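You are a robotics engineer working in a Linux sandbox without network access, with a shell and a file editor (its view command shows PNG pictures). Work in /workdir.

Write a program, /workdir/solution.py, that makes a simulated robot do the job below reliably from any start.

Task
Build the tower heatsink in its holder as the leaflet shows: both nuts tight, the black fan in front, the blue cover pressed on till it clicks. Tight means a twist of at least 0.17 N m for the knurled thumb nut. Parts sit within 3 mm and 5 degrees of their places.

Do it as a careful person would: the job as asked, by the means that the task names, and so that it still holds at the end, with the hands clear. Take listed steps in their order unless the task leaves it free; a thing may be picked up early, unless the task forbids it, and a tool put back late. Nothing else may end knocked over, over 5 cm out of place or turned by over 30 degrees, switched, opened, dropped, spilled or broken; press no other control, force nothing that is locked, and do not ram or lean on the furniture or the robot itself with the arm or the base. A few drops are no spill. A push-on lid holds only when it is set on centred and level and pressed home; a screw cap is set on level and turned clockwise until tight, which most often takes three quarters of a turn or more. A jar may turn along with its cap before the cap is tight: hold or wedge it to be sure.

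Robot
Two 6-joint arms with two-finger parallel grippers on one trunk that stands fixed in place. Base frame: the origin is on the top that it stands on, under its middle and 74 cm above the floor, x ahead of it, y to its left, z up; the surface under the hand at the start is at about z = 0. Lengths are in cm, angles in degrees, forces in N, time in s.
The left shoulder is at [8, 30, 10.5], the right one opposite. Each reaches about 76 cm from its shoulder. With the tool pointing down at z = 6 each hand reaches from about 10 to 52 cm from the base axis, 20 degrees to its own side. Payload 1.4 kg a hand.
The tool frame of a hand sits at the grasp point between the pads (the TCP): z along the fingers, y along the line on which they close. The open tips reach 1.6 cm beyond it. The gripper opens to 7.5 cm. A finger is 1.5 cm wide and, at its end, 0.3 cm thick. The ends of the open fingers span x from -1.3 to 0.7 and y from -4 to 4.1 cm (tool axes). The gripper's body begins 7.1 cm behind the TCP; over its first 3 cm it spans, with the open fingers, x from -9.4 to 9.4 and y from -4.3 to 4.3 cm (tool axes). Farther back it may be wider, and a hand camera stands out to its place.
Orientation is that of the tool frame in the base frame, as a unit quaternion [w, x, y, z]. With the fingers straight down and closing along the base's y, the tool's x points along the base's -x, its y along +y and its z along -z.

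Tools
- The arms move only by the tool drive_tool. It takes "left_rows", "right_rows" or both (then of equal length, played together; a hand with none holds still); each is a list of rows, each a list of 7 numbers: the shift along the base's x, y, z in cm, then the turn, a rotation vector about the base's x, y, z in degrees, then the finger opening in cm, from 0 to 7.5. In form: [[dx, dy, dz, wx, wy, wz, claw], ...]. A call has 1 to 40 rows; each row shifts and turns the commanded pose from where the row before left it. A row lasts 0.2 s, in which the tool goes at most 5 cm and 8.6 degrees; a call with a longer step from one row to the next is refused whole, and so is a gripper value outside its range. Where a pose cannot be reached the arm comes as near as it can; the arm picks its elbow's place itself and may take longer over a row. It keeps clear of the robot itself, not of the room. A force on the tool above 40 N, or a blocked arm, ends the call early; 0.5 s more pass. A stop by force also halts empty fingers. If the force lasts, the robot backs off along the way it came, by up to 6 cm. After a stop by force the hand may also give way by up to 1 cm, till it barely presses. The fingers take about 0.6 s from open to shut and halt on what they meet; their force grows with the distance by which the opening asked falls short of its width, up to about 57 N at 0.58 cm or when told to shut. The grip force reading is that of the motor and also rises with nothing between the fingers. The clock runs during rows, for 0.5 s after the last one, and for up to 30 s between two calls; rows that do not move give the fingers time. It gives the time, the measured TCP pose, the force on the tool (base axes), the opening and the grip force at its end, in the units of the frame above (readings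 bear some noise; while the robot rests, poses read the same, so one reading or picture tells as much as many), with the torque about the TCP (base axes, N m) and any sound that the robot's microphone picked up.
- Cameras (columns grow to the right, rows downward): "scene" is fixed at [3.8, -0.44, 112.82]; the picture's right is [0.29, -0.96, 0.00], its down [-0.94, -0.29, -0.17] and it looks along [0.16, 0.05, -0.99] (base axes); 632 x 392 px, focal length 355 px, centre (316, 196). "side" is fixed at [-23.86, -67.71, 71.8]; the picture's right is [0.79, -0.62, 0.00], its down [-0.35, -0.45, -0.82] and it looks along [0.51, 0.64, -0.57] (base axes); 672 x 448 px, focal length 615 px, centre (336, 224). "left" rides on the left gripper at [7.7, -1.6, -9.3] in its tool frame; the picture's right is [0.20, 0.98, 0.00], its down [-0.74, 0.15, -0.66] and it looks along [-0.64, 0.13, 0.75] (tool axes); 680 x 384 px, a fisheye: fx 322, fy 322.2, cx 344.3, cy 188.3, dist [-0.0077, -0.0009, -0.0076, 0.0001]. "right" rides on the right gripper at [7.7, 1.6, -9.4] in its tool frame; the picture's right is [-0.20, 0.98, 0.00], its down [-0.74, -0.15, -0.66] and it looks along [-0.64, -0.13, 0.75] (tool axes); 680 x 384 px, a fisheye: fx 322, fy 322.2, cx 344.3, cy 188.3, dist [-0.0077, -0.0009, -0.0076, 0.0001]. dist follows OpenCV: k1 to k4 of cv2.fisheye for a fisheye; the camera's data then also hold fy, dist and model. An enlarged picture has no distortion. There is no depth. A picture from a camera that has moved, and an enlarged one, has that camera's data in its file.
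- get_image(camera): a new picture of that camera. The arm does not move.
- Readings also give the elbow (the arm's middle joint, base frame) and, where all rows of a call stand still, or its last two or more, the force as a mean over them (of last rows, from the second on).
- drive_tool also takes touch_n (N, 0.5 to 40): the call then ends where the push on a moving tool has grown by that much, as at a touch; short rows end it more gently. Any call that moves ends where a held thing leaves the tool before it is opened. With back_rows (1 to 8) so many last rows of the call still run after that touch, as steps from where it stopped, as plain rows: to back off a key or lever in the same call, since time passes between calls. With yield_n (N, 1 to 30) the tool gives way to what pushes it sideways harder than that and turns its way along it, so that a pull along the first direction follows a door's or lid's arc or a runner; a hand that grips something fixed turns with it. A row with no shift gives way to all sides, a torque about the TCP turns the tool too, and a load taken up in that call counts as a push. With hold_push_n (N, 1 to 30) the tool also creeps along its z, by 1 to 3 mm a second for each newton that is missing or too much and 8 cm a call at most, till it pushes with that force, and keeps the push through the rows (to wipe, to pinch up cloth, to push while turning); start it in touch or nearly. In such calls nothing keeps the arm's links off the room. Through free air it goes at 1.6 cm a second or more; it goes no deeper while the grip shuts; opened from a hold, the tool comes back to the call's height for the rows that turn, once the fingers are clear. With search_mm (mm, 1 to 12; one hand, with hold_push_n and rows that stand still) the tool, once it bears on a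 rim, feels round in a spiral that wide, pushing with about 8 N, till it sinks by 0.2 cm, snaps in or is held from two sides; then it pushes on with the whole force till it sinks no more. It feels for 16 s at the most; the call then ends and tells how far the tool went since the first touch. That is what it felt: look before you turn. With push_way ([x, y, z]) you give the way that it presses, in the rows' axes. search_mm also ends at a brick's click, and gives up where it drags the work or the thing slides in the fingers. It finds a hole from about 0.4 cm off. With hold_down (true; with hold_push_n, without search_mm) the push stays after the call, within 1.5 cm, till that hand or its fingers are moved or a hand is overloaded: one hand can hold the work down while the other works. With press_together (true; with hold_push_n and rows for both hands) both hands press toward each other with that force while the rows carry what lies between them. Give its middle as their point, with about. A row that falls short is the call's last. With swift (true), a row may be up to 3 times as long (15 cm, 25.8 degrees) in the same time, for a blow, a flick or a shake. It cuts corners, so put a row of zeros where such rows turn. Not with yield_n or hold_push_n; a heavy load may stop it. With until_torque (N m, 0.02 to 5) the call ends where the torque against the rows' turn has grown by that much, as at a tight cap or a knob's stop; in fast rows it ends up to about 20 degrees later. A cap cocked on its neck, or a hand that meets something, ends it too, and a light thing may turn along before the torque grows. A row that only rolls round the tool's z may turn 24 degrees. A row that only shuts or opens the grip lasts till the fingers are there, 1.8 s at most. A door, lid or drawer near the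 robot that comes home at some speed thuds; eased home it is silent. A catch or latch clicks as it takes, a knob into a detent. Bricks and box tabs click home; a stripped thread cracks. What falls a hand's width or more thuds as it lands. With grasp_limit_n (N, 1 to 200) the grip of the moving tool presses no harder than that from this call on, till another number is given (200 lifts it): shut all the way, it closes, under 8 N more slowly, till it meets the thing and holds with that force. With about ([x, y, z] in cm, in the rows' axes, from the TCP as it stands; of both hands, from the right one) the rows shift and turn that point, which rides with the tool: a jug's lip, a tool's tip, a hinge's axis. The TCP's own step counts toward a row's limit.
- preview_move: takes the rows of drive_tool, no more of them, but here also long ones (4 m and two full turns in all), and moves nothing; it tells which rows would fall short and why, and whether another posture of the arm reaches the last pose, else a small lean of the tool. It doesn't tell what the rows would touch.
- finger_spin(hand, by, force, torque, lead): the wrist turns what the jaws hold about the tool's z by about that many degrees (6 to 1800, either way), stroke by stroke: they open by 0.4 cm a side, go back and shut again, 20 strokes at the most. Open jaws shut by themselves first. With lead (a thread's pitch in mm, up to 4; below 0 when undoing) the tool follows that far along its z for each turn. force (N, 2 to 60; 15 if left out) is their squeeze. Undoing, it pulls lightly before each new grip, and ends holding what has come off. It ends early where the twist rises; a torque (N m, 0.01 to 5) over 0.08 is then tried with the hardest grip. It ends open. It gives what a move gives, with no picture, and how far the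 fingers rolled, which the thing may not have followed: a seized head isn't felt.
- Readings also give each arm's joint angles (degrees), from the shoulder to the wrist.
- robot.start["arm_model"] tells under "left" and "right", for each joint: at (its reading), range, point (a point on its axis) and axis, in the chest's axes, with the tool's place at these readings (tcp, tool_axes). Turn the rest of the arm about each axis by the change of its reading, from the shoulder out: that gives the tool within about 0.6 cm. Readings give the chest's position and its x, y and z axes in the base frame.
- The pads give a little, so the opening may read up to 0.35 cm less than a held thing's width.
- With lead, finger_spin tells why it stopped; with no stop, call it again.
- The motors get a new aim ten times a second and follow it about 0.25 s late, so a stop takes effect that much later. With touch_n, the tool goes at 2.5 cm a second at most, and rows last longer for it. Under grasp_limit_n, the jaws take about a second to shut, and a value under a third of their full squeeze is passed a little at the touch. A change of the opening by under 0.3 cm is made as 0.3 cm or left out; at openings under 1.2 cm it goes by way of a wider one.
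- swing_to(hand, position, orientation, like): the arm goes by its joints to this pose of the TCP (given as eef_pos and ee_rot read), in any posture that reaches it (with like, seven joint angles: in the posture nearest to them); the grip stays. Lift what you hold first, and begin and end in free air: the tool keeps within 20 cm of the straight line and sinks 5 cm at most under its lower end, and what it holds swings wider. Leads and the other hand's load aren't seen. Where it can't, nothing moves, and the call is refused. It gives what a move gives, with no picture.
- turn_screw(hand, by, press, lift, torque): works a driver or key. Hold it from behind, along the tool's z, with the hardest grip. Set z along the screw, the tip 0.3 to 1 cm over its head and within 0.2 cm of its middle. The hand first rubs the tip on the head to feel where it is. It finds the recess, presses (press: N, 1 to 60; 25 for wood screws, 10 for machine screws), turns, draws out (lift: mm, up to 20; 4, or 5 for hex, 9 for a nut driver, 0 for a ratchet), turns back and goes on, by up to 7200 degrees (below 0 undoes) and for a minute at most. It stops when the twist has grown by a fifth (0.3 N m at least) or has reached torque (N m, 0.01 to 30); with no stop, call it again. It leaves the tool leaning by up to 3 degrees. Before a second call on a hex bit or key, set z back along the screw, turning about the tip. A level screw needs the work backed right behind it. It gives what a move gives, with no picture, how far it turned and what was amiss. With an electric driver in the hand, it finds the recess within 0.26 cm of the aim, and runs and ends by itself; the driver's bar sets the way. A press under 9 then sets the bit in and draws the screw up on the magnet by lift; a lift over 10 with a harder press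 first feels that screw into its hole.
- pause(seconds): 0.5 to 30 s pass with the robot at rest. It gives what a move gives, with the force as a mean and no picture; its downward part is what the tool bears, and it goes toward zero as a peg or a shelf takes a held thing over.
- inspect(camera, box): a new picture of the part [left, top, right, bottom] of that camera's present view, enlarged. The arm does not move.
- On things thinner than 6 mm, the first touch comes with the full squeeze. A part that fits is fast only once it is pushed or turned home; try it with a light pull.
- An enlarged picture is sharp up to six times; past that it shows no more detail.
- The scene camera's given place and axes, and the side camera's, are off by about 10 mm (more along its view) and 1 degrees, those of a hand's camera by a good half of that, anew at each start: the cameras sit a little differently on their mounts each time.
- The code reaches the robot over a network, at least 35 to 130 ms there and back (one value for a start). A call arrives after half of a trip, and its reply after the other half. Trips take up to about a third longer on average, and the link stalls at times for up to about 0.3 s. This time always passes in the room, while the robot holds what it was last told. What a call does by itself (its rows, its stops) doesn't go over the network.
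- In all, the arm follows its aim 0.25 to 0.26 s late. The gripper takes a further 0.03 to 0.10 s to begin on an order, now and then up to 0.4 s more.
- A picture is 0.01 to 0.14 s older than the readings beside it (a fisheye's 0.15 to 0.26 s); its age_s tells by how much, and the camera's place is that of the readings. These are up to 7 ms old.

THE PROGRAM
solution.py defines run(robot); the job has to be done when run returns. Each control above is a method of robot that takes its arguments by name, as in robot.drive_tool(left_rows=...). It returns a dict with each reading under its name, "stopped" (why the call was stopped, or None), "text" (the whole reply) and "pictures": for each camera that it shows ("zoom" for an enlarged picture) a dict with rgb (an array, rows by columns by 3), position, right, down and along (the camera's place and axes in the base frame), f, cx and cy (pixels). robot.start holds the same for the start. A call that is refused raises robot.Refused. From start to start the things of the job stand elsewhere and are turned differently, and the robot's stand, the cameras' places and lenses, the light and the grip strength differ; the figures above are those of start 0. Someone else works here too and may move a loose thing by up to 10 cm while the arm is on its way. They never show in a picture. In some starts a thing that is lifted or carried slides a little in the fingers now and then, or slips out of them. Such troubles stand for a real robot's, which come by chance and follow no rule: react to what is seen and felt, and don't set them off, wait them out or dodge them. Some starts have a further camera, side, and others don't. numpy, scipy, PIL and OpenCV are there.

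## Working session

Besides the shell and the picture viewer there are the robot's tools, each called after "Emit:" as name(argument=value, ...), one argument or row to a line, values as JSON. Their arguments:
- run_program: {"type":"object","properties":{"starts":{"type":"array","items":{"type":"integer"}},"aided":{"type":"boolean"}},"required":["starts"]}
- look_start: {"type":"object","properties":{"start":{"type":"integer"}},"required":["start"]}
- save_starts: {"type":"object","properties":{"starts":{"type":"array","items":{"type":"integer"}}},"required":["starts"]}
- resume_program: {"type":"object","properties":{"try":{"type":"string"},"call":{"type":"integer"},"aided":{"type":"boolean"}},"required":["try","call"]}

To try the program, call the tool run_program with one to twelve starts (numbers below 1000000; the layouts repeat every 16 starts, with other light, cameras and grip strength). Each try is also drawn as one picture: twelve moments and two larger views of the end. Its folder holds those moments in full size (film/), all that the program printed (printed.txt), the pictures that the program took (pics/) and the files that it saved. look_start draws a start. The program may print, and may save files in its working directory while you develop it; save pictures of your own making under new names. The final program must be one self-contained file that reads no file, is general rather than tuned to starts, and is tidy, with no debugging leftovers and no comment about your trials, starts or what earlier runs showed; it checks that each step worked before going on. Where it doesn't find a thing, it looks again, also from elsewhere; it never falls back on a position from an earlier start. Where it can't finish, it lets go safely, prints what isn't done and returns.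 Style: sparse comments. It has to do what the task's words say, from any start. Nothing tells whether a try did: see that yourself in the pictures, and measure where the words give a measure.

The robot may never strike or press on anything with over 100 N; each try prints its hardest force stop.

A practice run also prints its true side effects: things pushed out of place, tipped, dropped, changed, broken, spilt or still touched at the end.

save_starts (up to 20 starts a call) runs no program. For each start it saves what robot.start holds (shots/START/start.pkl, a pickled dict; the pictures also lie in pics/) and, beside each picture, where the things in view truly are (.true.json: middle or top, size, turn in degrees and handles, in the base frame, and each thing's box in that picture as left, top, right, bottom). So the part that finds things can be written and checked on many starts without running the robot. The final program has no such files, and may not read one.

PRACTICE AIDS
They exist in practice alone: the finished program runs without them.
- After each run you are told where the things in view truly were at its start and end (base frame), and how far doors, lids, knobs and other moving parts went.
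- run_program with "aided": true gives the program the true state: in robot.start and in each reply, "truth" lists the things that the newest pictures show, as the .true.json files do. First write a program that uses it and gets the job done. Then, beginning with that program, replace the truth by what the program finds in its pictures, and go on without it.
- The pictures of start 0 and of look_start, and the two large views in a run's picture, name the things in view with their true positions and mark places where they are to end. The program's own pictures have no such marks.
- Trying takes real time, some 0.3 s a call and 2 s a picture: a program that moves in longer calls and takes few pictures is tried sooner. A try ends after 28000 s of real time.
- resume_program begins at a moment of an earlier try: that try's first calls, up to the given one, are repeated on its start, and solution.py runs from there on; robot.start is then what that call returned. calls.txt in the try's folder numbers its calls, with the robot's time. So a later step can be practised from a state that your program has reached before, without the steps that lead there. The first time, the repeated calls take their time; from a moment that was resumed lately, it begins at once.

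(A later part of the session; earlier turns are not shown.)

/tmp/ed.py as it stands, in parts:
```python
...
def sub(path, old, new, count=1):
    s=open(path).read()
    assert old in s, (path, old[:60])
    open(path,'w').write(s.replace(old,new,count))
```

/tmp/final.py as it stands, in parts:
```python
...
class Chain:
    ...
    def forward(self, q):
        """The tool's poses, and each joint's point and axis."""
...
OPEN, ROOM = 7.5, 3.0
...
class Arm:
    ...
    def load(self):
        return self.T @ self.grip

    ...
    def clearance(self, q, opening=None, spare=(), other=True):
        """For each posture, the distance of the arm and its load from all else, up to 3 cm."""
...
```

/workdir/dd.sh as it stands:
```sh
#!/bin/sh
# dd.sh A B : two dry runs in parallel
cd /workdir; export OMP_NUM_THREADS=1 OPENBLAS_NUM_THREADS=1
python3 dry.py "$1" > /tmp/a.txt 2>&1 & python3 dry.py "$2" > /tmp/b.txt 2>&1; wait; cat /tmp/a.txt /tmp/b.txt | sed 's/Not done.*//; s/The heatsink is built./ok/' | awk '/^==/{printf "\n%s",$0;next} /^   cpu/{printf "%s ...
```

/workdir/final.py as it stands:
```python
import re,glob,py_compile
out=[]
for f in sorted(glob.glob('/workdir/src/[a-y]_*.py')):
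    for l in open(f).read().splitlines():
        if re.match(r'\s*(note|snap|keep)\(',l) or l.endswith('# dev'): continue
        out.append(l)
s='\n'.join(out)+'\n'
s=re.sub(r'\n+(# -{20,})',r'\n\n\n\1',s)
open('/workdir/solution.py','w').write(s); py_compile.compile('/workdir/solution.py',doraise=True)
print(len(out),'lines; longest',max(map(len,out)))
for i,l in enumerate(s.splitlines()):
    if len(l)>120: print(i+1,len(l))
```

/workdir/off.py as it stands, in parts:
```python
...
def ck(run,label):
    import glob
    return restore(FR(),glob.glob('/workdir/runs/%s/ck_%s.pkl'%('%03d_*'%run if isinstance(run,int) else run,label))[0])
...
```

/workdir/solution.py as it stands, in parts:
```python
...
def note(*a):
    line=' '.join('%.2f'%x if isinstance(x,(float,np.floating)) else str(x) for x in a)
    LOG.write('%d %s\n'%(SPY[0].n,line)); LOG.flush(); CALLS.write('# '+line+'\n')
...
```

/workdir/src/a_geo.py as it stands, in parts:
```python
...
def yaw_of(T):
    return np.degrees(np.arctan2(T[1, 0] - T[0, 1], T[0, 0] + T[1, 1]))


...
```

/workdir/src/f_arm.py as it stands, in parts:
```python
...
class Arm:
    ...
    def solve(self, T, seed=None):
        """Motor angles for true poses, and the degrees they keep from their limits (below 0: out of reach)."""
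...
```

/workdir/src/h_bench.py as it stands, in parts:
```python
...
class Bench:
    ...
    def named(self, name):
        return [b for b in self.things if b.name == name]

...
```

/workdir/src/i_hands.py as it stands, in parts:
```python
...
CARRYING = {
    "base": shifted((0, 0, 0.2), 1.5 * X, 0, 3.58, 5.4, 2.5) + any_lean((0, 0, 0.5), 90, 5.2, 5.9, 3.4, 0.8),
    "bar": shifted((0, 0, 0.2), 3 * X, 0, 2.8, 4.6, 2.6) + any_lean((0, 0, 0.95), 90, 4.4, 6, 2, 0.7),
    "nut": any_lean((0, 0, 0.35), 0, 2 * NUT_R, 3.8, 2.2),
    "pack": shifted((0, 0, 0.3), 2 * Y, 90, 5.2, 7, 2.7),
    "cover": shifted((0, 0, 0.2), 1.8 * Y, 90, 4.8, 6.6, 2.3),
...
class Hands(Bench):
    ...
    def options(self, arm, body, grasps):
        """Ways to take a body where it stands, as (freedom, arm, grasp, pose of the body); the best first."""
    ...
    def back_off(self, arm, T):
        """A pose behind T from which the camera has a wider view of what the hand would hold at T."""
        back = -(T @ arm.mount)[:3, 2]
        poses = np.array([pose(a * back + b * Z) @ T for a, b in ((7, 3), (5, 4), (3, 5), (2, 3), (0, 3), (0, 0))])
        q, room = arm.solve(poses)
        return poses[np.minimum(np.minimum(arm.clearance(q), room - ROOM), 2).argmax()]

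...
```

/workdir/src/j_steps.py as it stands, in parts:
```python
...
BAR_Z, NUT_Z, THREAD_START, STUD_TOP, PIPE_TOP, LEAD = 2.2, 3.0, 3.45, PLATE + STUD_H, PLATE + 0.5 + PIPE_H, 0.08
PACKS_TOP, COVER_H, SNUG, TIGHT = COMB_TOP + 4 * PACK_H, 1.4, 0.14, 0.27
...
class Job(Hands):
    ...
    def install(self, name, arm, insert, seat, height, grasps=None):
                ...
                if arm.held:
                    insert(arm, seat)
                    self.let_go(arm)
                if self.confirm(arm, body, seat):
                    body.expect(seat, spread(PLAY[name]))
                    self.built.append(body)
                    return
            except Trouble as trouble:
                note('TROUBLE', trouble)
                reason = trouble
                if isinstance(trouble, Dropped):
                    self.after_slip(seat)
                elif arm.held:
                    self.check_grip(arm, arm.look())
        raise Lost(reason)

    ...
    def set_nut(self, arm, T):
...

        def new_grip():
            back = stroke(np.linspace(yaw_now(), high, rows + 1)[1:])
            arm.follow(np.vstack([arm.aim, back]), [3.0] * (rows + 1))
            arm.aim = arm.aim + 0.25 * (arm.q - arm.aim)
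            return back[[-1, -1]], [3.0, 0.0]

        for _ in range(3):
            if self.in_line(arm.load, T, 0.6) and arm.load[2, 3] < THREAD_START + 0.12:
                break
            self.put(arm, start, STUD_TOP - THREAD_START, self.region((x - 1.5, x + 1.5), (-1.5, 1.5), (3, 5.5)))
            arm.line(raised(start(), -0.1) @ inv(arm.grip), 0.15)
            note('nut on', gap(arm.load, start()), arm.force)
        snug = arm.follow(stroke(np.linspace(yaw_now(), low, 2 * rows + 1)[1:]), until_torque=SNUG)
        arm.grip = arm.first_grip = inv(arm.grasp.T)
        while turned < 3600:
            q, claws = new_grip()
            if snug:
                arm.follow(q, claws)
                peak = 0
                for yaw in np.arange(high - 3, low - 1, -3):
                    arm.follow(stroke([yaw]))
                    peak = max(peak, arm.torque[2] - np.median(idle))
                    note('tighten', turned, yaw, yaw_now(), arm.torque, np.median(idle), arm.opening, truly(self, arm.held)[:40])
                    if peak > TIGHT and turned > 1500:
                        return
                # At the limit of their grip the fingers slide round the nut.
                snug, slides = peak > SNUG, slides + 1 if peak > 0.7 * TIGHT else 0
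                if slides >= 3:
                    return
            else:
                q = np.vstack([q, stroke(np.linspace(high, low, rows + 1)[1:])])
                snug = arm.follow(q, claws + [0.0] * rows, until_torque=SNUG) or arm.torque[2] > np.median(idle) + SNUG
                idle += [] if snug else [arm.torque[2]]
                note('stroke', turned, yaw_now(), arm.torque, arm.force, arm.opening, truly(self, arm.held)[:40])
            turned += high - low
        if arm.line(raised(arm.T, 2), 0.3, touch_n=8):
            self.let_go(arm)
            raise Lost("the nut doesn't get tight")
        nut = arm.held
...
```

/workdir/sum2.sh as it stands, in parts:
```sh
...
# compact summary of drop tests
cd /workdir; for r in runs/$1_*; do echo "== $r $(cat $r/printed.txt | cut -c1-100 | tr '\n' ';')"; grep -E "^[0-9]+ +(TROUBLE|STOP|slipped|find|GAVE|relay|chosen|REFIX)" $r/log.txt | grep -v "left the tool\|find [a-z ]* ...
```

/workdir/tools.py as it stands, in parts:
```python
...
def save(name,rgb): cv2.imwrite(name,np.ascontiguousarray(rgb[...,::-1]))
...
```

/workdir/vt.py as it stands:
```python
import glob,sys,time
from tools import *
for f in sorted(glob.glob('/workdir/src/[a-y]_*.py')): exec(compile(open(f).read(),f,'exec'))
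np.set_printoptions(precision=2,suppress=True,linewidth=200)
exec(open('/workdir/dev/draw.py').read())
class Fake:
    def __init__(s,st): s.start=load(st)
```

```bash
cd /workdir; cat off.py | head -40; cat ex.py | head -20
```

```text
exec(open("/workdir/vt.py").read())
import os
os.makedirs('/tmp/off',exist_ok=True); _d=os.getcwd(); os.chdir('/tmp/off'); exec(open('/workdir/dev/base.py').read()); os.chdir(_d)
class FR:
    start=None; Refused=Exception
def note(*a): print(*['%.2f'%x if isinstance(x,(float,np.floating)) else x for x in a])
G=builtins.G; G['note']=note
def ck(run,label):
    import glob
    return restore(FR(),glob.glob('/workdir/runs/%s/ck_%s.pkl'%('%03d_*'%run if isinstance(run,int) else run,label))[0])
def why(a,q,opening=None):
    P,r=a.balls(np.atleast_2d(q),opening); out=[]
    for b in a.obstacles():
        d=b.shape.distance(carry(inv(b.T),P[0]),r+3)-r
        if d.min()<3: out.append((getattr(b,'name','wall'),round(d.min(),2),int(d.argmin())-len(r),P[0][d.argmin()],r[d.argmin()]))
    return out
def shp(n): return SHAPES[n] if isinstance(n,str) else make_fingers(n)
def dump(path):
    d=pickle.load(open(path,'rb')); cam=Body(None,d['cam'],spread((.5,.5,.5,2,2,2))); vs=[]
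    for p,sc in d['views']:
        v=View(dict(p,rgb=cv2.imdecode(p['rgb'],1)),cam); v.screens=[(shp(n),T) for n,T in sc]; vs.append(v)
    def B(n,T): b=Body(shp(n),T); b.name=n; return b
    d['views']=vs; d['bodies']=[B(*x) for x in d['bodies']]; d['others']=[B(*x) for x in d['others']]; return d
def pfit(make,p,free,cases,reach=(6,4,3,2.5,2.5),sig=.3):
    """cases: (views, body, others, mover); make(p)->Shape"""
    p=dict(p); p0=dict(p)
    for r in reach:
        S=make(p); D={k:make({**p,k:p[k]+.004}) for k in free}
        H=np.eye(len(free))/sig**2; g=np.array([(p0[k]-p[k])/sig**2 for k in free]); sc=[]
        for views,body,others,mover in cases:
            body.shape=S; fit(views,[body],r*.02,others); sc.append(agreement(views,body,others))
            Js=[];ws=[];ms=[]
            for v in views:
                t=Trace(v,body,others)
                if len(t.P)<8: continue
                t.search(r); m,w=t.match(r*.5); sl=t.slopes(); eye=carry(inv(body.T),v.camera.T[:3,3]); cols=[]
                for k in free:
                    P=D[k].edges(eye)[0]
                    if len(P)!=len(S.edges(eye)[0]): print('count',k); cols.append(0*m); continue
                    d=(P[t.index]-t.P)/.004; d[norm(d)>5]=0; cols.append((sl*(d@body.T[:3,:3].T)).sum(1))
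exec(open('/workdir/off.py').read())
import sys,time
from multiprocessing import Pool
def one(a):
    f='/workdir/runs/%s/dbg/%s_examine.pkl'%tuple(a.split('/')); d=dump(f); vs=d['views']; c0=vs[0].camera; b=d['bodies'][0]
    c1=Body(None,c0.T@inv(vs[0].told)@vs[1].told,spread((.3,.3,.3,.7,.7,.7))); vs[1].camera=vs[3].camera=c1; c0.doubt=None
    j=ck(a.split('/')[0],'step00') if glob.glob('/workdir/runs/%s/ck_step00.pkl'%a.split('/')[0]) else ck('064_start62','step00')
    n=int(a.split('/')[1]); L=[l for l in open(os.path.dirname(f)+'/../log.txt') if l.startswith('%d examine'%n)]
    if b.name=='fan': b.name='black fan' if 'black' in L[0] else 'white fan'
    b.kind=KINDS[b.name]; j.look_round=lambda body:(vs[:2],vs[2:]); j.around=lambda body:d['others']
    out=[]; G['TWINS']=1; G['note']=lambda *a:out.append(' '.join('%.2f'%x if isinstance(x,(float,np.floating)) else str(np.round(x,2)) if isinstance(x,list) else str(x) for x in a)); G['snap']=lambda *a:0
    T0=b.T.copy(); t=time.time(); j.examine(b)
    return '%s %.0fs score %.2f moved %s\n   '%(a,time.time()-t,b.score,gap(b.T,T0).round(1))+'\n   '.join(out)
if __name__=='__main__':
    with Pool(2) as p:
        for r in p.imap(one,sys.argv[1:]): print(r,flush=True)
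```

```bash
cd /workdir; cat > /tmp/a.py <<'E'
exec(open('/workdir/off.py').read())
j=ck('073_start74','step09'); a=j.right
print(a.chain.range.T)
b=max(j.named('pack'),key=lambda b:b.T[0,3]); print(b.T[:3,3],yaw_of(b.T))
for o in j.options(a,b,CARRYING['pack'])[:4]:
    f,_,g,pl=o
    T=j.back_off(a,pl@g.before)
    q,room=a.solve([T,pl@g.before,pl@g.T]); print(round(f,2),g.yaw,g.pitch,a.chain.forward(q[0])[0][0,:3,3],'\n',q.round(1),room.round(1))
E
python3 /tmp/a.py
```

```text
[[-148.  -88.    2.  -88.    2. -118.]
 [ 173.  118.  175.   88.  178.  118.]]
[ 56.91 -36.85   0.  ] 16.76234656574254
0.74 90 10 [ 54.84 -37.79   7.94] 
 [[-10.6  54.9  33.5  82.7  98.2  59.1]
 [-10.6  52.2  45.4  73.5  98.2  59.1]
 [-10.6  51.8  52.3  67.   98.2  59.1]] [ 5.3 14.5 21. ]
0.7 90 20 [ 55.13 -37.64   9.07] 
 [[ -7.3  48.5  42.9  75.9 107.6  61.4]
 [ -9.3  48.1  52.9  65.8 107.3  59.3]
 [ -9.3  48.2  58.8  59.7 107.3  59.4]] [12.1 22.2 28.3]
0.68 90 15 [ 55.37 -39.61   8.03] 
 [[-11.   54.1  34.8  79.8 102.6  58.2]
 [-11.   51.7  46.3  70.7 102.6  58.2]
 [-11.   51.3  53.1  64.3 102.6  58.2]] [ 8.2 17.3 23.7]
0.56 90 25 [ 55.08 -37.39   8.96] 
 [[ -5.4  45.   50.   70.8 112.4  62.7]
 [ -7.5  45.3  58.4  61.3 112.1  60.4]
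 [ -7.5  45.7  63.8  55.5 112.1  60.4]] [17.2 26.7 32.5]
```

```bash
cd /workdir; for d in runs/0[4-7]*; do [ -f $d/log.txt ] || continue; s=$(grep -h "TROUBLE.*slipped" $d/log.txt | sed 's/ TROUBLE the /:/; s/ slipped.*//' | tr '\n' ';'); g=$(grep -h "GAVE UP" $d/log.txt); p=$(head -c 60 $d/printed.txt | tr '\n' ' '); [ -n "$s$g" ] && echo "$(basename $d) | $s | $g | $p"; done
```

```text
040_start0 |  | 427 GAVE UP the pipe sticks on its way down | Stopped: the pipe sticks on its way down. Not done: the pipe
040_start3 | 641:white fan; | 2197 GAVE UP the white fan can't be taken | Stopped: the white fan can't be taken. Not done: the white f
040_start4 | 599:pack;642:pack; | 1611 GAVE UP the black fan can't be taken | Stopped: the black fan can't be taken. Not done: the black f
040_start7 | 433:pack; | 690 GAVE UP the pack sticks on its way down | Stopped: the pack sticks on its way down. Not done: the fin 
041_start8 | 239:nut; |  | The heatsink is built. 
042_start0 |  | 1455 GAVE UP no hand can take the cover | Stopped: no hand can take the cover. Not done: the cover, pr
042_start15 | 659:white fan; |  | The heatsink is built. 
042_start4 | 698:pack;870:cover; |  | The heatsink is built. 
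044_start17 | 610:pack;685:white fan;812:black fan; |  | The heatsink is built. 
044_start18 | 563:pack;710:black fan; |  | The heatsink is built. 
044_start22 | 491:pack;553:pack; | 591 GAVE UP the right arm can't reach its goal | Stopped: the right arm can't reach its goal. Not done: the f
044_start23 | 600:white fan;635:white fan; |  | The heatsink is built. 
046_start20 | 623:white fan; |  | The heatsink is built. 
046_start22 | 497:pack; |  | The heatsink is built. 
048_start27 |  | 486 GAVE UP no hand can take the pack | Stopped: no hand can take the pack. Not done: the fin packs,
048_start31 |  | 133 GAVE UP the pipe is nowhere to be seen | Stopped: the pipe is nowhere to be seen. Not done: the pipes
048_start32 | 539:pack; |  | The heatsink is built. 
053_start34 | 218:nut; | 257 GAVE UP the right arm is held up | Stopped: the right arm is held up. Not done: the front nut, 
054_start34 | 632:black fan; |  | The heatsink is built. 
055_start42 | 327:nut; | 383 GAVE UP no hand can take the nut | Stopped: no hand can take the nut. Not done: the back nut, t
055_start47 | 349:nut; |  | The heatsink is built. 
056_start1 | 214:bar;231:nut;309:nut;545:pack; | 660 GAVE UP the fin packs no hand can take the pack | FAILED the fin packs no hand can take the pack 
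056_start2 | 157:pipe; | 183 GAVE UP the pipes no hand can take the pipe | FAILED the pipes no hand can take the pipe 
056_start3 | 154:pipe; | 190 GAVE UP the pipes the pipe is nowhere to be seen | FAILED the pipes the pipe is nowhere to be seen 
056_start5 | 235:black fan;331:nut;427:nut;561:pack;614:pack; | 690 GAVE UP the fin packs no hand can take the pack | FAILED the fin packs no hand can take the pack 
056_start6 | 187:bar;301:nut;417:pack;533:pack;598:pack;717:black fan;829:cover; |  | 
056_start9 | 216:bar; | 634 GAVE UP the clamp bar the bar sticks on its way down | FAILED the clamp bar the bar sticks on its way down 
057_start1 | 169:pipe;260:bar;391:black fan;442:nut;530:pack;618:pack;675:pack; |  | 
057_start2 |  | 262 GAVE UP the clamp bar no hand can take the bar | FAILED the clamp bar no hand can take the bar 
057_start4 | 178:bar;291:white fan;349:pack;428:pack;452:pack;507:pack;648:black fan;796:cover; |  | 
057_start5 | 202:black fan;255:bar; | 288 GAVE UP the clamp bar the right arm can't reach its goal | FAILED the clamp bar the right arm can't reach its goal 
057_start7 | 188:bar;257:nut;332:pack;451:pack;530:white fan;660:cover; |  | 
057_start9 | 85:pipe; | 98 GAVE UP the pipes no hand can take the pipe | FAILED the pipes no hand can take the pipe 
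058_start48 | 657:white fan; |  | The heatsink is built. 
058_start49 |  | 119 GAVE UP the base is nowhere to be seen | Stopped: the base is nowhere to be seen. Not done: the base,
058_start50 | 497:pack;561:pack;724:pack;846:black fan; |  | The heatsink is built. 
058_start51 | 366:nut; | 620 GAVE UP the nut doesn't get tight | Stopped: the nut doesn't get tight. Not done: the back nut, 
059_start1 | 192:bar;357:nut;548:white fan;718:cover; |  | 
059_start49 | 201:bar; | 236 GAVE UP the clamp bar no hand can take the bar | FAILED the clamp bar no hand can take the bar 
059_start51 | 285:nut;382:pack;472:pack;524:white fan;577:white fan;658:black fan;716:black fan;862:cover; | 343 GAVE UP the back nut no hand can take the nut
642 GAVE UP the white fan no hand can take the white fan | FAILED the back nut no hand can take the nut FAILED the whit
059_start6 | 231:nut;324:nut;435:pack;514:pack;570:pack;632:pack;697:white fan;821:black fan;921:cover; | 944 GAVE UP the cover no hand can take the cover | FAILED the cover no hand can take the cover 
062_start54 | 515:pack; |  | The heatsink is built. 
062_start56 | 601:white fan; | 645 GAVE UP the right arm met something on its way | Stopped: the right arm met something on its way. Not done: t
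062_start58 | 195:bar; |  | The heatsink is built. 
064_start60 |  | 254 GAVE UP the left arm can't reach its goal | Stopped: the left arm can't reach its goal. Not done: the ba
064_start61 |  | 225 GAVE UP no hand can take the bar | Stopped: no hand can take the bar. Not done: the clamp bar, 
064_start62 | 195:bar;227:bar;735:black fan; | 769 GAVE UP the black fan is nowhere to be seen | Stopped: the black fan is nowhere to be seen. Not done: the 
064_start63 | 232:bar; |  | The heatsink is built. 
064_start64 | 624:black fan; | 831 GAVE UP the black fan is nowhere to be seen | Stopped: the black fan is nowhere to be seen. Not done: the 
065_start62 |  | 836 GAVE UP the black fan is nowhere to be seen | GAVE UP the black fan is nowhere to be seen 
067_start10 | 53:base;396:pack;529:white fan;599:black fan;652:black fan; |  | 
067_start12 | 447:black fan; |  | 
067_start14 | 58:base;221:bar;478:pack;535:white fan;621:white fan;687:white fan;801:white fan;909:black fan;1016:black fan; |  | 
067_start3 | 150:pipe; | 529 GAVE UP the pipes the pipe is nowhere to be seen | FAILED the pipes the pipe is nowhere to be seen 
067_start5 | 568:white fan;641:white fan;716:white fan;802:black fan; |  | 
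067_start8 | 234:nut;334:nut;440:nut;656:white fan;794:white fan;969:white fan;1037:white fan;1166:black fan;1227:black fan; |  | 
068_start3 | 360:bar; |  | 
069_start1 | 132:pipe;222:pipe; | 402 GAVE UP the pipes the pipe can't be taken | FAILED the pipes the pipe can't be taken 
069_start11 | 88:pipe;412:pipe; | 650 GAVE UP the pipes the pipe is nowhere to be seen | FAILED the pipes the pipe is nowhere to be seen 
069_start4 | 98:pipe; | 276 GAVE UP the pipes the pipe is nowhere to be seen | FAILED the pipes the pipe is nowhere to be seen 
069_start7 | 89:pipe;176:pipe;305:pipe;334:pipe; |  | 
070_start67 | 471:nut; |  | The heatsink is built. 
070_start70 | 603:white fan; |  | The heatsink is built. 
073_start76 | 610:white fan; |  | The heatsink is built. 
```

```bash
cd /workdir; python3 - <<'E'
exec(open('/workdir/ed.py').read())
sub('src/j_steps.py','arm.load[2, 3] < THREAD_START + 0.12','arm.load[2, 3] < THREAD_START + 0.15')
sub('src/i_hands.py','np.minimum(arm.clearance(q), room - ROOM), 2)','np.minimum(arm.clearance(q), (room - ROOM) / 2), 2)')
sub('src/j_steps.py','''                note('TROUBLE', trouble)
                reason = trouble
''','''                note('TROUBLE', trouble)
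                print(f"Setback: {trouble}.")
                reason = trouble
''')
sub('src/j_steps.py','''                    if peak > TIGHT and turned > 1500:
                        return
                # At the limit of their grip the fingers slide round the nut.
                snug, slides = peak > SNUG, slides + 1 if peak > 0.7 * TIGHT else 0
                if slides >= 3:
                    return
''','''                    if peak > TIGHT and turned > 1500:
                        break
                # At the limit of their grip the fingers slide round the nut.
                snug, slides = peak > SNUG, slides + 1 if peak > 0.7 * TIGHT else 0
                if slides >= 3 or (peak > TIGHT and turned > 1500):
                    print(f"The nut took a twist of {peak:.2f} N m.")
                    return
''')
E
PAT='TROUBLE|GAVE|TIGHT|LIMIT|Error' ./dd.sh "[4,5,10]" "[6,7,12]" | grep -v "rrt\|fan f2/line/lower 0.15\|'wall'" | tail -30; python3 final.py; python3 lint.py; grep -n "#" solution.py | grep -v "^.*# ----" ; grep -n "note\|snap(\|keep(\|truly\|SPY\|open(" solution.py
```

```text
== 4 The nut took a twist of 0.95 N m.
The nut took a twist of 0.95 N m.
ok   cpu 49 rows 3045 relays ['bar', 'pack', 'pack', 'black'] spans [48, 68]
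     TIGHTGOAL 0.28 hover/put/set_pipe
     TIGHT nut f2/line/let_go 0.14 [('pipe', 0.14, -248)]
== 5 The nut took a twist of 0.95 N m.
The nut took a twist of 0.95 N m.
ok   cpu 52 rows 3211 relays ['black', 'bar', 'white'] spans [52, 56]
     TIGHTGOAL 0.28 hover/put/set_pipe
== 10 The nut took a twist of 0.95 N m.
The nut took a twist of 0.95 N m.
ok   cpu 53 rows 3234 relays ['pack', 'pack', 'white', 'black'] spans [54, 42]
     TIGHTGOAL 0.28 hover/put/set_pipe
== 6 The nut took a twist of 0.95 N m.
The nut took a twist of 0.95 N m.
ok   cpu 49 rows 3196 relays ['pack', 'white', 'black'] spans [50, 56]
     TIGHTGOAL 0.28 hover/put/set_pipe
     TIGHT pack f2/travel/swing -0.20 []
     TIGHT pack f2/line/<genexpr> -0.20 []
== 7 The nut took a twist of 0.95 N m.
The nut took a twist of 0.95 N m.
ok   cpu 53 rows 3310 relays ['bar', 'pack', 'pack', 'white', 'black'] spans [54, 56]
     TIGHTGOAL 0.28 hover/put/set_pipe
== 12 The nut took a twist of 0.95 N m.
The nut took a twist of 0.95 N m.
ok   cpu 47 rows 3110 relays ['bar', 'white', 'black', 'cover'] spans [50, 56]
     TIGHTGOAL 0.28 hover/put/set_pipe
2469 lines; longest 120
unused def run
undefined set()
259:# Each has its origin under its middle and the holder's axes when in place: x from front to back, z up.
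407:# Sections of a finger in tool axes: z, x of the flat and of the curved side, y of the inner and outer face.
744:# How far an arm may be off its readings: joint zeros, sag, foot, tool, and a part that holds only nearby.
1066:# Colours as (log red/green, log blue/green).
1123:# The ways in which a part can rest on the table; the further back, the more it takes to stand it up.
1125:# Out of its rack a pipe lies flat or stands on its bend. Upright legs mirror the table, but the bend shows copper.
1165:        # Brass that glints is as pale as the holder, but it makes only a small spot.
1318:# Spans in x, from the holder, and in z.
1472:        # The lines may have caught on the wrong edges, and the arm may have learnt from such a fit before.
1515:                    # A part that leans on something may be known by its colour alone.
1622:            # One view doesn't tell the ends of a fallen part apart.
1634:        # In glare the colour may be missing, but then the lines have to agree all the better.
1647:# How far a part may move in its place.
1703:# The base is too heavy to come into line, but its studs can be taken from any side.
2013:        # A nut is too small to show its tilt.
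2180:                # A nut that didn't get onto its stud may sit askew in the fingers.
2264:            # A pipe may slide far down in the fingers on its way.
2273:            # The wrist can't hold the bar level above the pipes, so its front end leads.
2340:                # At the limit of their grip the fingers slide round the nut.
810:        """Finds where the camera truly sits, from the fingers at two openings."""
```

Emit:
run_program(
  starts=[78,79,80,81,82,83],
)

```text
start 78: the program ran to its end; ended at 1596 s after 765 calls; force stops 0; side effects: none; picture: runs/074_start78/film.png
truly, at the start (base frame, cm): copper base block middle [10.6, 10.9, 1.6], turned 82.0 degrees; looped heat pipe middle [35.6, 23.5, 7.0], turned -90.0 degrees; looped heat pipe middle [39.4, 23.5, 7.0], turned -90.0 degrees; looped heat pipe middle [43.4, 23.5, 7.0], turned -90.0 degrees; clamp bar middle [22.7, 29.9, 0.9], turned 95.0 degrees; fin pack middle [12.2, -2.3, 1.0], turned 16.0 degrees; fin pack middle [26.5, -38.0, 1.0], turned -55.0 degrees; fin pack middle [23.2, -22.2, 1.0], turned 150.0 degrees; fin pack middle [48.1, -31.7, 1.0], turned -26.0 degrees; slide-on fan middle [33.9, -23.3, 4.2], turned -112.0 degrees; slide-on fan middle [35.9, -35.9, 4.2], turned -81.0 degrees; knurled thumb nut middle [32.3, 13.4, 0.7], turned -128.0 degrees; knurled thumb nut middle [19.9, 11.1, 0.7], turned -101.0 degrees; top cover middle [39.6, 11.5, 0.7], turned -100.0 degrees; carton middle [43.0, 48.5, 4.5], turned 0.0 degrees; carton middle [43.0, -54.5, 4.5], turned 0.0 degrees
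truly, at the end (base frame, cm): copper base block middle [32.0, -5.5, 2.4], turned 89.0 degrees; looped heat pipe middle [33.5, -5.5, 7.6], turned -90.0 degrees; looped heat pipe middle [32.0, -5.5, 7.6], turned -90.0 degrees; looped heat pipe middle [30.5, -5.5, 7.6], turned -90.0 degrees; clamp bar middle [32.0, -5.5, 3.1], turned 90.0 degrees; fin pack middle [32.0, -5.5, 7.8], turned 90.0 degrees; fin pack middle [32.0, -5.5, 11.8], turned 90.0 degrees; fin pack middle [32.0, -5.5, 5.8], turned -90.0 degrees; fin pack middle [32.0, -5.5, 9.8], turned 90.0 degrees; slide-on fan middle [28.7, -5.5, 8.9], turned -90.0 degrees; slide-on fan middle [35.3, -5.5, 8.9], turned 90.0 degrees; knurled thumb nut middle [27.8, -5.5, 3.7], turned -147.0 degrees; knurled thumb nut middle [36.2, -5.5, 3.7], turned -57.0 degrees; top cover middle [32.0, -5.5, 13.5], turned -90.0 degrees; carton middle [43.0, 48.5, 4.5], turned 0.0 degrees; carton middle [43.0, -54.5, 4.5], turned 0.0 degrees
The nut took a twist of 0.31 N m.
The nut took a twist of 0.28 N m.
The heatsink is built.

start 79: the program ran to its end; ended at 1834 s after 911 calls; force stops 0; side effects: none; picture: runs/074_start79/film.png
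truly, at the start (base frame, cm): copper base block middle [38.3, 28.8, 1.6], turned -60.0 degrees; looped heat pipe middle [40.6, 18.5, 7.0], turned -90.0 degrees; looped heat pipe middle [44.4, 18.5, 7.0], turned -90.0 degrees; looped heat pipe middle [48.4, 18.5, 7.0], turned -90.0 degrees; clamp bar middle [16.1, 20.9, 0.9], turned -132.0 degrees; fin pack middle [36.6, -32.7, 1.0], turned -115.0 degrees; fin pack middle [19.2, -12.7, 1.0], turned 123.0 degrees; fin pack middle [37.2, -44.4, 1.0], turned -62.0 degrees; fin pack middle [21.6, -28.4, 1.0], turned -75.0 degrees; slide-on fan middle [46.8, -23.1, 4.2], turned -109.0 degrees; slide-on fan middle [47.9, -37.9, 4.2], turned -10.0 degrees; knurled thumb nut middle [34.9, 13.0, 0.7], turned -118.0 degrees; knurled thumb nut middle [25.6, -4.3, 0.7], turned -18.0 degrees; top cover middle [43.1, 3.7, 0.7], turned -18.0 degrees; carton middle [48.0, 43.5, 4.5], turned 0.0 degrees; carton middle [48.0, -59.5, 4.5], turned 0.0 degrees
truly, at the end (base frame, cm): copper base block middle [37.0, -10.5, 2.4], turned -91.0 degrees; looped heat pipe middle [38.5, -10.5, 7.6], turned -90.0 degrees; looped heat pipe middle [37.0, -10.5, 7.6], turned -90.0 degrees; looped heat pipe middle [35.5, -10.5, 7.6], turned -90.0 degrees; clamp bar middle [37.0, -10.4, 3.1], turned 89.0 degrees; fin pack middle [37.0, -10.5, 7.8], turned -90.0 degrees; fin pack middle [37.0, -10.5, 5.8], turned 90.0 degrees; fin pack middle [37.1, -10.5, 11.8], turned 90.0 degrees; fin pack middle [37.0, -10.5, 9.8], turned 90.0 degrees; slide-on fan middle [33.7, -10.5, 8.9], turned -90.0 degrees; slide-on fan middle [40.4, -10.4, 8.9], turned 90.0 degrees; knurled thumb nut middle [41.2, -10.6, 3.7], turned -116.0 degrees; knurled thumb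 nut middle [32.8, -10.4, 3.7], turned -37.0 degrees; top cover middle [37.0, -10.5, 13.5], turned 90.0 degrees
Setback: the base slipped out of the fingers.
The nut took a twist of 0.32 N m.
The nut took a twist of 0.31 N m.
Setback: the pack slipped out of the fingers.
Setback: the pack slipped out of the fingers.
The heatsink is built.

start 80: the program ran to its end; ended at 1721 s after 778 calls; force stops 0; side effects: none; picture: runs/074_start80/film.png
truly, at the start (base frame, cm): copper base block middle [20.2, 19.7, 1.6], turned 83.0 degrees; looped heat pipe middle [35.6, 23.5, 7.0], turned -90.0 degrees; looped heat pipe middle [39.4, 23.5, 7.0], turned -90.0 degrees; looped heat pipe middle [43.4, 23.5, 7.0], turned -90.0 degrees; clamp bar middle [57.2, 28.4, 0.9], turned -167.0 degrees; fin pack middle [25.2, -30.9, 1.0], turned 106.0 degrees; fin pack middle [8.5, -11.4, 1.0], turned 6.0 degrees; fin pack middle [53.1, -31.6, 1.0], turned -105.0 degrees; fin pack middle [21.5, -17.6, 1.0], turned -111.0 degrees; slide-on fan middle [37.9, -19.7, 4.2], turned 29.0 degrees; slide-on fan middle [38.3, -33.8, 4.2], turned -71.0 degrees; knurled thumb nut middle [14.6, 1.5, 0.7], turned 15.0 degrees; knurled thumb nut middle [24.0, 6.4, 0.7], turned -154.0 degrees; top cover middle [38.4, 11.3, 0.7], turned -107.0 degrees; carton middle [43.0, 48.5, 4.5], turned 0.0 degrees; carton middle [43.0, -54.5, 4.5], turned 0.0 degrees
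truly, at the end (base frame, cm): copper base block middle [32.0, -5.5, 2.4], turned 90.0 degrees; looped heat pipe middle [33.5, -5.5, 7.6], turned -90.0 degrees; looped heat pipe middle [32.0, -5.5, 7.6], turned -90.0 degrees; looped heat pipe middle [30.5, -5.5, 7.6], turned -90.0 degrees; clamp bar middle [32.1, -5.5, 3.1], turned -91.0 degrees; fin pack middle [32.1, -5.5, 9.8], turned -90.0 degrees; fin pack middle [32.1, -5.5, 7.8], turned 90.0 degrees; fin pack middle [32.1, -5.5, 11.8], turned -90.0 degrees; fin pack middle [32.0, -5.5, 5.8], turned -90.0 degrees; slide-on fan middle [28.7, -5.4, 8.9], turned -90.0 degrees; slide-on fan middle [35.4, -5.4, 8.9], turned 90.0 degrees; knurled thumb nut middle [36.2, -5.6, 3.7], turned 26.0 degrees; knurled thumb nut middle [27.8, -5.5, 3.7], turned -175.0 degrees; top cover middle [32.0, -5.5, 13.5], turned -90.0 degrees; carton middle [43.0, 48.5, 4.5], turned 0.0 degrees; carton middle [43.0, -54.5, 4.5], turned 0.0 degrees
Setback: the base slipped out of the fingers.
The nut took a twist of 0.35 N m.
The nut took a twist of 0.30 N m.
The heatsink is built.

start 81: the program ran to its end; ended at 1731 s after 831 calls; force stops 0; side effects: none; picture: runs/074_start81/film.png
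truly, at the start (base frame, cm): copper base block middle [63.6, 23.6, 1.6], turned 107.0 degrees; looped heat pipe middle [40.6, 18.5, 7.0], turned -90.0 degrees; looped heat pipe middle [44.4, 18.5, 7.0], turned -90.0 degrees; looped heat pipe middle [48.4, 18.5, 7.0], turned -90.0 degrees; clamp bar middle [18.1, 24.9, 0.9], turned -64.0 degrees; fin pack middle [21.7, -39.8, 1.0], turned 157.0 degrees; fin pack middle [18.3, -12.4, 1.0], turned -103.0 degrees; fin pack middle [36.0, -27.8, 1.0], turned 15.0 degrees; fin pack middle [35.6, -38.9, 1.0], turned -93.0 degrees; slide-on fan middle [46.7, -20.6, 4.2], turned 85.0 degrees; slide-on fan middle [52.4, -40.2, 4.2], turned 27.0 degrees; knurled thumb nut middle [24.2, 5.3, 0.7], turned -26.0 degrees; knurled thumb nut middle [22.8, -1.6, 0.7], turned -96.0 degrees; top cover middle [45.5, 6.0, 0.7], turned -72.0 degrees; carton middle [48.0, 43.5, 4.5], turned 0.0 degrees; tower heatsink leaflet middle [60.6, -9.4, 13.3], turned -91.0 degrees
truly, at the end (base frame, cm): copper base block middle [37.0, -10.5, 2.4], turned 89.0 degrees; looped heat pipe middle [38.5, -10.5, 7.6], turned -90.0 degrees; looped heat pipe middle [37.0, -10.5, 7.6], turned -90.0 degrees; looped heat pipe middle [35.5, -10.5, 7.6], turned -90.0 degrees; clamp bar middle [36.9, -10.5, 3.1], turned 89.0 degrees; fin pack middle [37.0, -10.5, 11.8], turned -90.0 degrees; fin pack middle [37.0, -10.5, 7.8], turned -90.0 degrees; fin pack middle [37.0, -10.5, 5.8], turned 90.0 degrees; fin pack middle [37.0, -10.5, 9.8], turned 90.0 degrees; slide-on fan middle [33.7, -10.5, 8.9], turned -90.0 degrees; slide-on fan middle [40.4, -10.6, 8.9], turned 90.0 degrees; knurled thumb nut middle [32.8, -10.4, 3.7], turned -117.0 degrees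; top cover middle [37.0, -10.5, 13.5], turned -90.0 degrees; carton middle [48.0, -59.5, 4.5], turned 0.0 degrees
The nut took a twist of 0.35 N m.
The nut took a twist of 0.40 N m.
Setback: the pack slipped out of the fingers.
Setback: the right arm met something on its way.
The heatsink is built.

start 82: the program ran to its end; ended at 1609 s after 773 calls; force stops 0; side effects: none; picture: runs/074_start82/film.png
truly, at the start (base frame, cm): copper base block middle [25.8, 27.1, 1.6], turned 16.0 degrees; looped heat pipe middle [35.6, 23.5, 7.0], turned -90.0 degrees; looped heat pipe middle [39.4, 23.5, 7.0], turned -90.0 degrees; looped heat pipe middle [43.4, 23.5, 7.0], turned -90.0 degrees; clamp bar middle [49.4, 33.8, 0.9], turned 85.0 degrees; fin pack middle [17.7, -40.2, 1.0], turned -158.0 degrees; fin pack middle [9.2, 0.9, 1.0], turned 80.0 degrees; fin pack middle [41.0, -26.6, 1.0], turned 94.0 degrees; fin pack middle [9.8, -15.2, 1.0], turned 89.0 degrees; slide-on fan middle [30.0, -25.1, 4.2], turned 26.0 degrees; slide-on fan middle [33.2, -35.7, 4.2], turned -74.0 degrees; knurled thumb nut middle [15.4, 9.2, 0.7], turned -71.0 degrees; knurled thumb nut middle [19.0, -0.8, 0.7], turned -61.0 degrees; top cover middle [38.4, 8.2, 0.7], turned -92.0 degrees; carton middle [43.0, 48.5, 4.5], turned 0.0 degrees; carton middle [43.0, -54.5, 4.5], turned 0.0 degrees
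truly, at the end (base frame, cm): copper base block middle [32.0, -5.5, 2.4], turned -91.0 degrees; looped heat pipe middle [33.5, -5.5, 7.6], turned -90.0 degrees; looped heat pipe middle [32.0, -5.5, 7.6], turned -90.0 degrees; looped heat pipe middle [30.5, -5.5, 7.6], turned -90.0 degrees; clamp bar middle [32.1, -5.5, 3.1], turned -91.0 degrees; fin pack middle [32.1, -5.4, 11.8], turned -90.0 degrees; fin pack middle [32.0, -5.5, 7.8], turned 90.0 degrees; fin pack middle [32.0, -5.5, 5.8], turned 90.0 degrees; fin pack middle [32.0, -5.4, 9.8], turned 90.0 degrees; slide-on fan middle [28.7, -5.5, 8.9], turned -90.0 degrees; slide-on fan middle [35.4, -5.5, 8.9], turned 90.0 degrees; knurled thumb nut middle [36.2, -5.6, 3.7], turned -64.0 degrees; knurled thumb nut middle [27.8, -5.4, 3.7], turned -78.0 degrees; top cover middle [32.0, -5.5, 13.5], turned -90.0 degrees; carton middle [43.0, -54.5, 4.5], turned 0.0 degrees; carton middle [43.0, 48.5, 4.5], turned 0.0 degrees
The nut took a twist of 0.28 N m.
The nut took a twist of 0.31 N m.
The heatsink is built.

start 83: the program ran to its end; ended at 2223 s after 1031 calls; force stops 0; side effects: none; picture: runs/074_start83/film.png
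truly, at the start (base frame, cm): copper base block middle [28.2, 19.4, 1.6], turned 58.0 degrees; looped heat pipe middle [40.6, 18.5, 7.0], turned -90.0 degrees; looped heat pipe middle [44.4, 18.5, 7.0], turned -90.0 degrees; looped heat pipe middle [48.4, 18.5, 7.0], turned -90.0 degrees; clamp bar middle [60.1, 26.3, 0.9], turned -110.0 degrees; fin pack middle [18.6, -14.3, 1.0], turned 95.0 degrees; fin pack middle [23.1, -40.1, 1.0], turned -98.0 degrees; fin pack middle [16.2, -1.3, 1.0], turned -49.0 degrees; fin pack middle [36.5, -43.7, 1.0], turned -40.0 degrees; slide-on fan middle [35.1, -26.2, 4.2], turned -116.0 degrees; slide-on fan middle [44.8, -31.8, 4.2], turned -128.0 degrees; knurled thumb nut middle [25.6, -1.1, 0.7], turned -63.0 degrees; knurled thumb nut middle [33.5, 6.2, 0.7], turned -114.0 degrees; top cover middle [45.5, 1.7, 0.7], turned -105.0 degrees; carton middle [48.0, 43.5, 4.5], turned 0.0 degrees; tower heatsink leaflet middle [62.2, -10.5, 13.3], turned -91.0 degrees
truly, at the end (base frame, cm): copper base block middle [37.0, -10.5, 2.4], turned -91.0 degrees; looped heat pipe middle [38.5, -10.5, 7.6], turned -90.0 degrees; looped heat pipe middle [37.0, -10.5, 7.6], turned -90.0 degrees; looped heat pipe middle [35.5, -10.5, 7.6], turned -90.0 degrees; clamp bar middle [37.1, -10.5, 3.1], turned -91.0 degrees; fin pack middle [37.0, -10.5, 5.8], turned 90.0 degrees; fin pack middle [37.0, -10.5, 9.8], turned 90.0 degrees; fin pack middle [37.0, -10.5, 7.8], turned -90.0 degrees; fin pack middle [37.0, -10.5, 11.8], turned 90.0 degrees; slide-on fan middle [33.7, -10.5, 8.9], turned -90.0 degrees; slide-on fan middle [40.3, -10.5, 8.9], turned 90.0 degrees; knurled thumb nut middle [32.8, -10.5, 3.7], turned -79.0 degrees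; knurled thumb nut middle [41.2, -10.5, 3.7], turned 95.0 degrees; top cover middle [37.0, -10.5, 13.5], turned 90.0 degrees; carton middle [48.0, -59.5, 4.5], turned 0.0 degrees
Setback: the bar slipped out of the fingers.
The nut took a twist of 0.35 N m.
The nut took a twist of 0.28 N m.
Setback: the white fan slipped out of the fingers.
Setback: the white fan slipped out of the fingers.
The heatsink is built.
```

View /workdir/runs/074_start81/film.png

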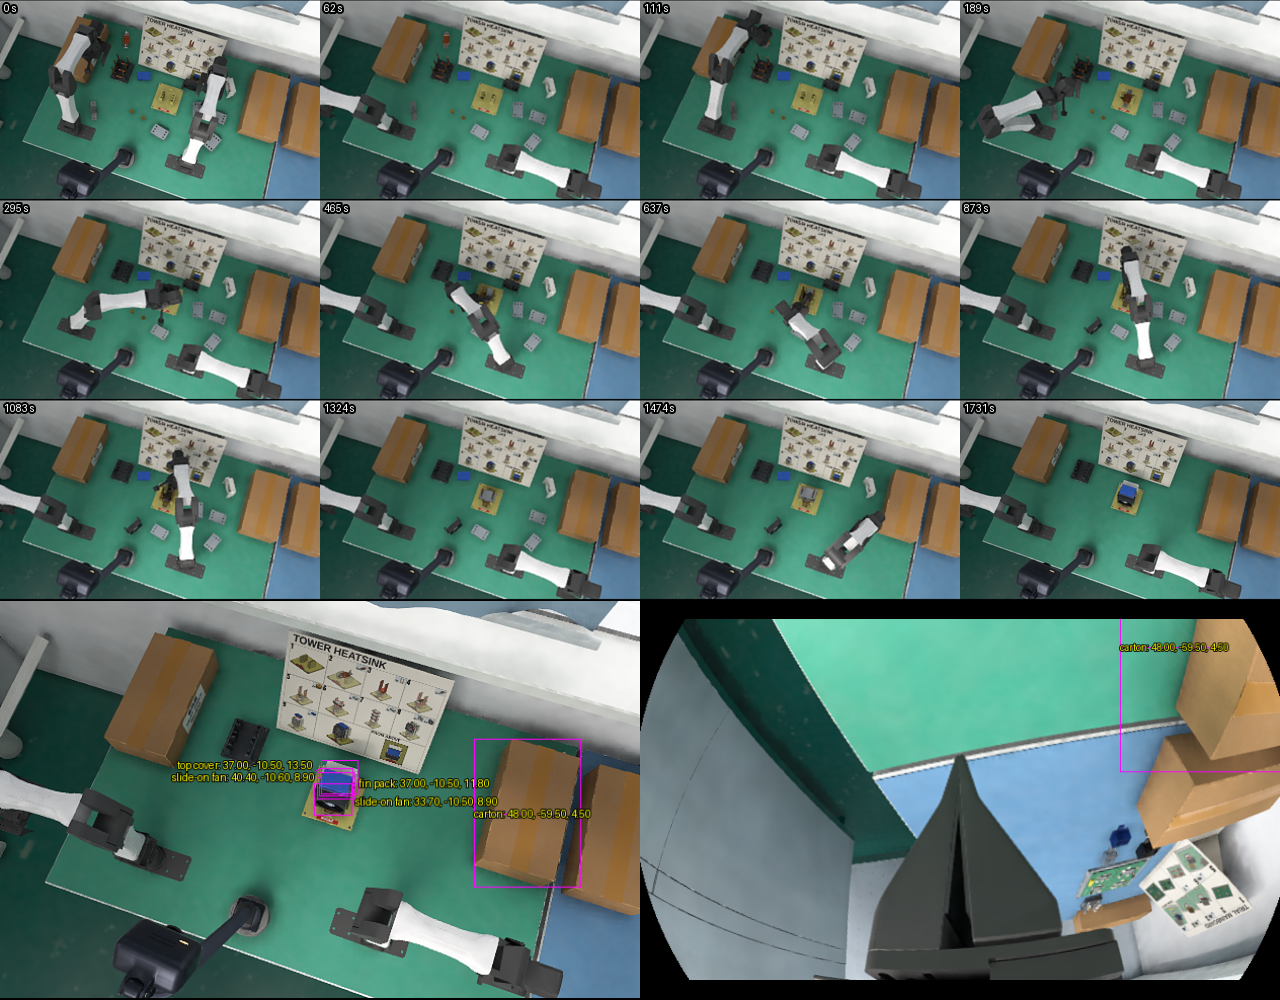

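```bash
cd /workdir; ls runs/074_start81 runs/074_start81/film; cat runs/074_start81/printed.txt; ls runs/074_start81/pics | wc -l; sed -n '520,680p' runs/074_start81/calls.txt | awk '{printf "%s:%s:%s ", $1,$2,substr($4,1,3)}'
```

```text
runs/074_start81:
calls.txt
film
film.png
pics
printed.txt
solution.py

runs/074_start81/film:
00_0s.png
01_62s.png
02_111s.png
03_189s.png
04_295s.png
05_465s.png
06_637s.png
07_873s.png
08_1083s.png
09_1324s.png
10_1474s.png
11_1731s.png
The nut took a twist of 0.35 N m.
The nut took a twist of 0.40 N m.
Setback: the pack slipped out of the fingers.
Setback: the right arm met something on its way.
The heatsink is built.
358
520:1117.6:dri 521:1120.7:dri 522:1124.1:dri 523:1127.3:dri 524:1130.7:dri 525:1133.8:dri 526:1137.2:dri 527:1140.4:dri 528:1143.8:dri 529:1146.9:dri 530:1150.3:dri 531:1153.3:dri 532:1156.7:dri 533:1159.9:dri 534:1163.2:dri 535:1166.6:dri 536:1168.2:dri 537:1169.4:dri 538:1170.5:dri 539:1171.9:dri 540:1173.5:dri 541:1173.6:get 542:1173.6:ins 543:1180.2:dri 544:1181.4:dri 545:1181.5:get 546:1183.3:dri 547:1183.4:get 548:1184.9:dri 549:1186.9:dri 550:1188.5:dri 551:1190.5:dri 552:1190.6:get 553:1197.3:dri 554:1198.5:dri 555:1199.6:dri 556:1200.8:dri 557:1200.9:get 558:1200.9:ins 559:1203.9:dri 560:1205.5:dri 561:1206.8:dri 562:1208.4:dri 563:1209.8:dri 564:1211.4:dri 565:1213.3:dri 566:1220.0:dri 567:1221.2:dri 568:1222.8:dri 569:1222.8:get 570:1222.9:ins 571:1224.1:pre 572:1224.2:pre 573:1228.6:dri 574:1230.6:dri 575:1231.6:dri 576:1231.7:get 577:1234.1:dri 578:1234.2:get 579:1235.6:dri 580:1237.6:dri 581:1238.8:dri 582:1240.4:dri 583:1241.8:dri 584:1243.3:dri 585:1243.4:get 586:1243.5:ins 587:1243.5:ins 588:1243.6:ins 589:1243.7:ins 590:1243.7:ins 591:1243.8:ins 592:1280.6:dri 593:1286.1:dri 594:1286.2:get 595:1286.2:ins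 596:1289.1:dri 597:1289.2:get 598:1289.2:ins 599:1324.2:dri 600:1324.3:get 601:1324.4:ins 602:1324.4:ins 603:1324.5:ins 604:1324.6:ins 605:1324.6:ins 606:1324.7:ins 607:1335.6:dri 608:1335.7:get 609:1335.8:ins 610:1338.6:dri 611:1338.7:get 612:1338.8:ins 613:1346.7:pre 614:1346.7:pre 615:1346.8:pre 616:1346.9:pre 617:1354.1:dri 618:1360.5:dri 619:1362.9:dri 620:1363.9:dri 621:1364.0:get 622:1365.5:dri 623:1365.6:pre 624:1365.6:pre 625:1368.5:dri 626:1369.4:dri 627:1369.5:get 628:1372.1:dri 629:1372.2:get 630:1373.7:dri 631:1375.7:dri 632:1377.3:dri 633:1379.3:dri 634:1379.4:get 635:1385.1:dri 636:1386.3:dri 637:1386.4:get 638:1386.5:ins 639:1389.7:dri 640:1391.3:dri 641:1393.3:dri 642:1398.9:dri 643:1400.1:dri 644:1401.7:dri 645:1401.7:get 646:1401.8:ins 647:1410.7:dri 648:1411.7:dri 649:1411.7:get 650:1413.8:dri 651:1413.8:get 652:1415.3:dri 653:1416.5:dri 654:1418.5:dri 655:1420.1:dri 656:1422.1:dri 657:1422.2:get 658:1432.0:dri 659:1433.8:dri 660:1435.0:dri 661:1435.0:get 662:1435.1:ins 663:1437.5:dri 664:1439.0:dri 665:1440.4:dri 666:1442.0:dri 667:1443.6:dri 668:1445.2:dri 669:1446.5:dri 670:1448.1:dri 671:1450.1:dri 672:1454.4:dri 673:1455.6:dri 674:1457.2:dri 675:1457.2:get 676:1457.3:ins 677:1464.8:dri 678:1465.7:dri 679:1465.8:get 680:1468.3:dri 
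```

```bash
cd /workdir; ls runs/074_start81/pics | sed -n '1,400p' | grep -v json | tr '\n' ' ' | cut -c1-3500
```

```text
000_left.png 000_right.png 000_scene.png 000_side.png 007_scene.png 008_zoom.png 009_zoom.png 010_zoom.png 011_zoom.png 012_zoom.png 013_zoom.png 016_left.png 018_left.png 022_left.png 024_left.png 027_left.png 029_left.png 032_left.png 036_right.png 038_right.png 042_right.png 044_right.png 047_right.png 049_right.png 052_right.png 059_left.png 062_left.png 068_left.png 074_left.png 079_left.png 081_left.png 087_left.png 091_left.png 092_zoom.png 098_left.png 099_zoom.png 114_left.png 115_zoom.png 119_left.png 122_left.png 128_left.png 131_left.png 135_left.png 136_zoom.png 147_left.png 148_zoom.png 151_left.png 153_left.png 159_left.png 161_left.png 167_left.png 168_zoom.png 180_left.png 181_zoom.png 184_left.png 187_left.png 192_left.png 194_left.png 199_left.png 200_zoom.png 207_left.png 208_zoom.png 215_left.png 217_left.png 223_left.png 229_left.png 235_right.png 237_right.png 242_right.png 245_right.png 246_zoom.png 249_right.png 250_zoom.png 258_right.png 259_zoom.png 262_right.png 265_right.png 271_right.png 274_right.png 275_zoom.png 397_right.png 398_zoom.png 403_right.png 405_right.png 412_right.png 414_right.png 424_right.png 427_right.png 434_right.png 439_right.png 443_right.png 447_right.png 453_right.png 460_right.png 461_zoom.png 479_right.png 480_zoom.png 595_right.png 596_zoom.png 599_right.png 601_right.png 606_right.png 612_right.png 613_zoom.png 624_right.png 625_zoom.png 631_right.png 633_right.png 640_scene.png 641_zoom.png 642_zoom.png 643_zoom.png 644_zoom.png 645_zoom.png 646_zoom.png 649_left.png 650_zoom.png 652_left.png 653_zoom.png 656_scene.png 657_zoom.png 658_zoom.png 659_zoom.png 660_zoom.png 661_zoom.png 662_zoom.png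 664_left.png 665_zoom.png 667_left.png 668_zoom.png 677_right.png 683_right.png 685_right.png 690_right.png 693_right.png 694_zoom.png 702_right.png 703_zoom.png 706_right.png 708_right.png 714_right.png 718_right.png 719_zoom.png 732_right.png 733_zoom.png 736_right.png 738_right.png 744_right.png 749_right.png 752_right.png 754_right.png 759_right.png 764_right.png 765_zoom.png 776_right.png 777_zoom.png 781_right.png 784_right.png 790_right.png 794_right.png 798_left.png 799_zoom.png 814_left.png 815_zoom.png 819_right.png 821_right.png 827_right.png 829_right.png 833_left.png 834_zoom.png 848_left.png 849_zoom.png 854_right.png 857_right.png 862_right.png 867_right.png 868_zoom.png 877_right.png 878_zoom.png 
```

```bash
cd /workdir; python3 - <<'E'
from PIL import Image
d='runs/074_start81/pics/'
n=['595_right','596_zoom','633_right','649_left','664_left','667_left','677_right','683_right','685_right']
W=Image.new('RGB',(1500,3*290))
for i,x in enumerate(n):
    im=Image.open(d+x+'.png'); im.thumbnail((500,290)); W.paste(im,(i%3*500,i//3*290))
W.save('v/a.png')
E
```

```text
(no output)
```

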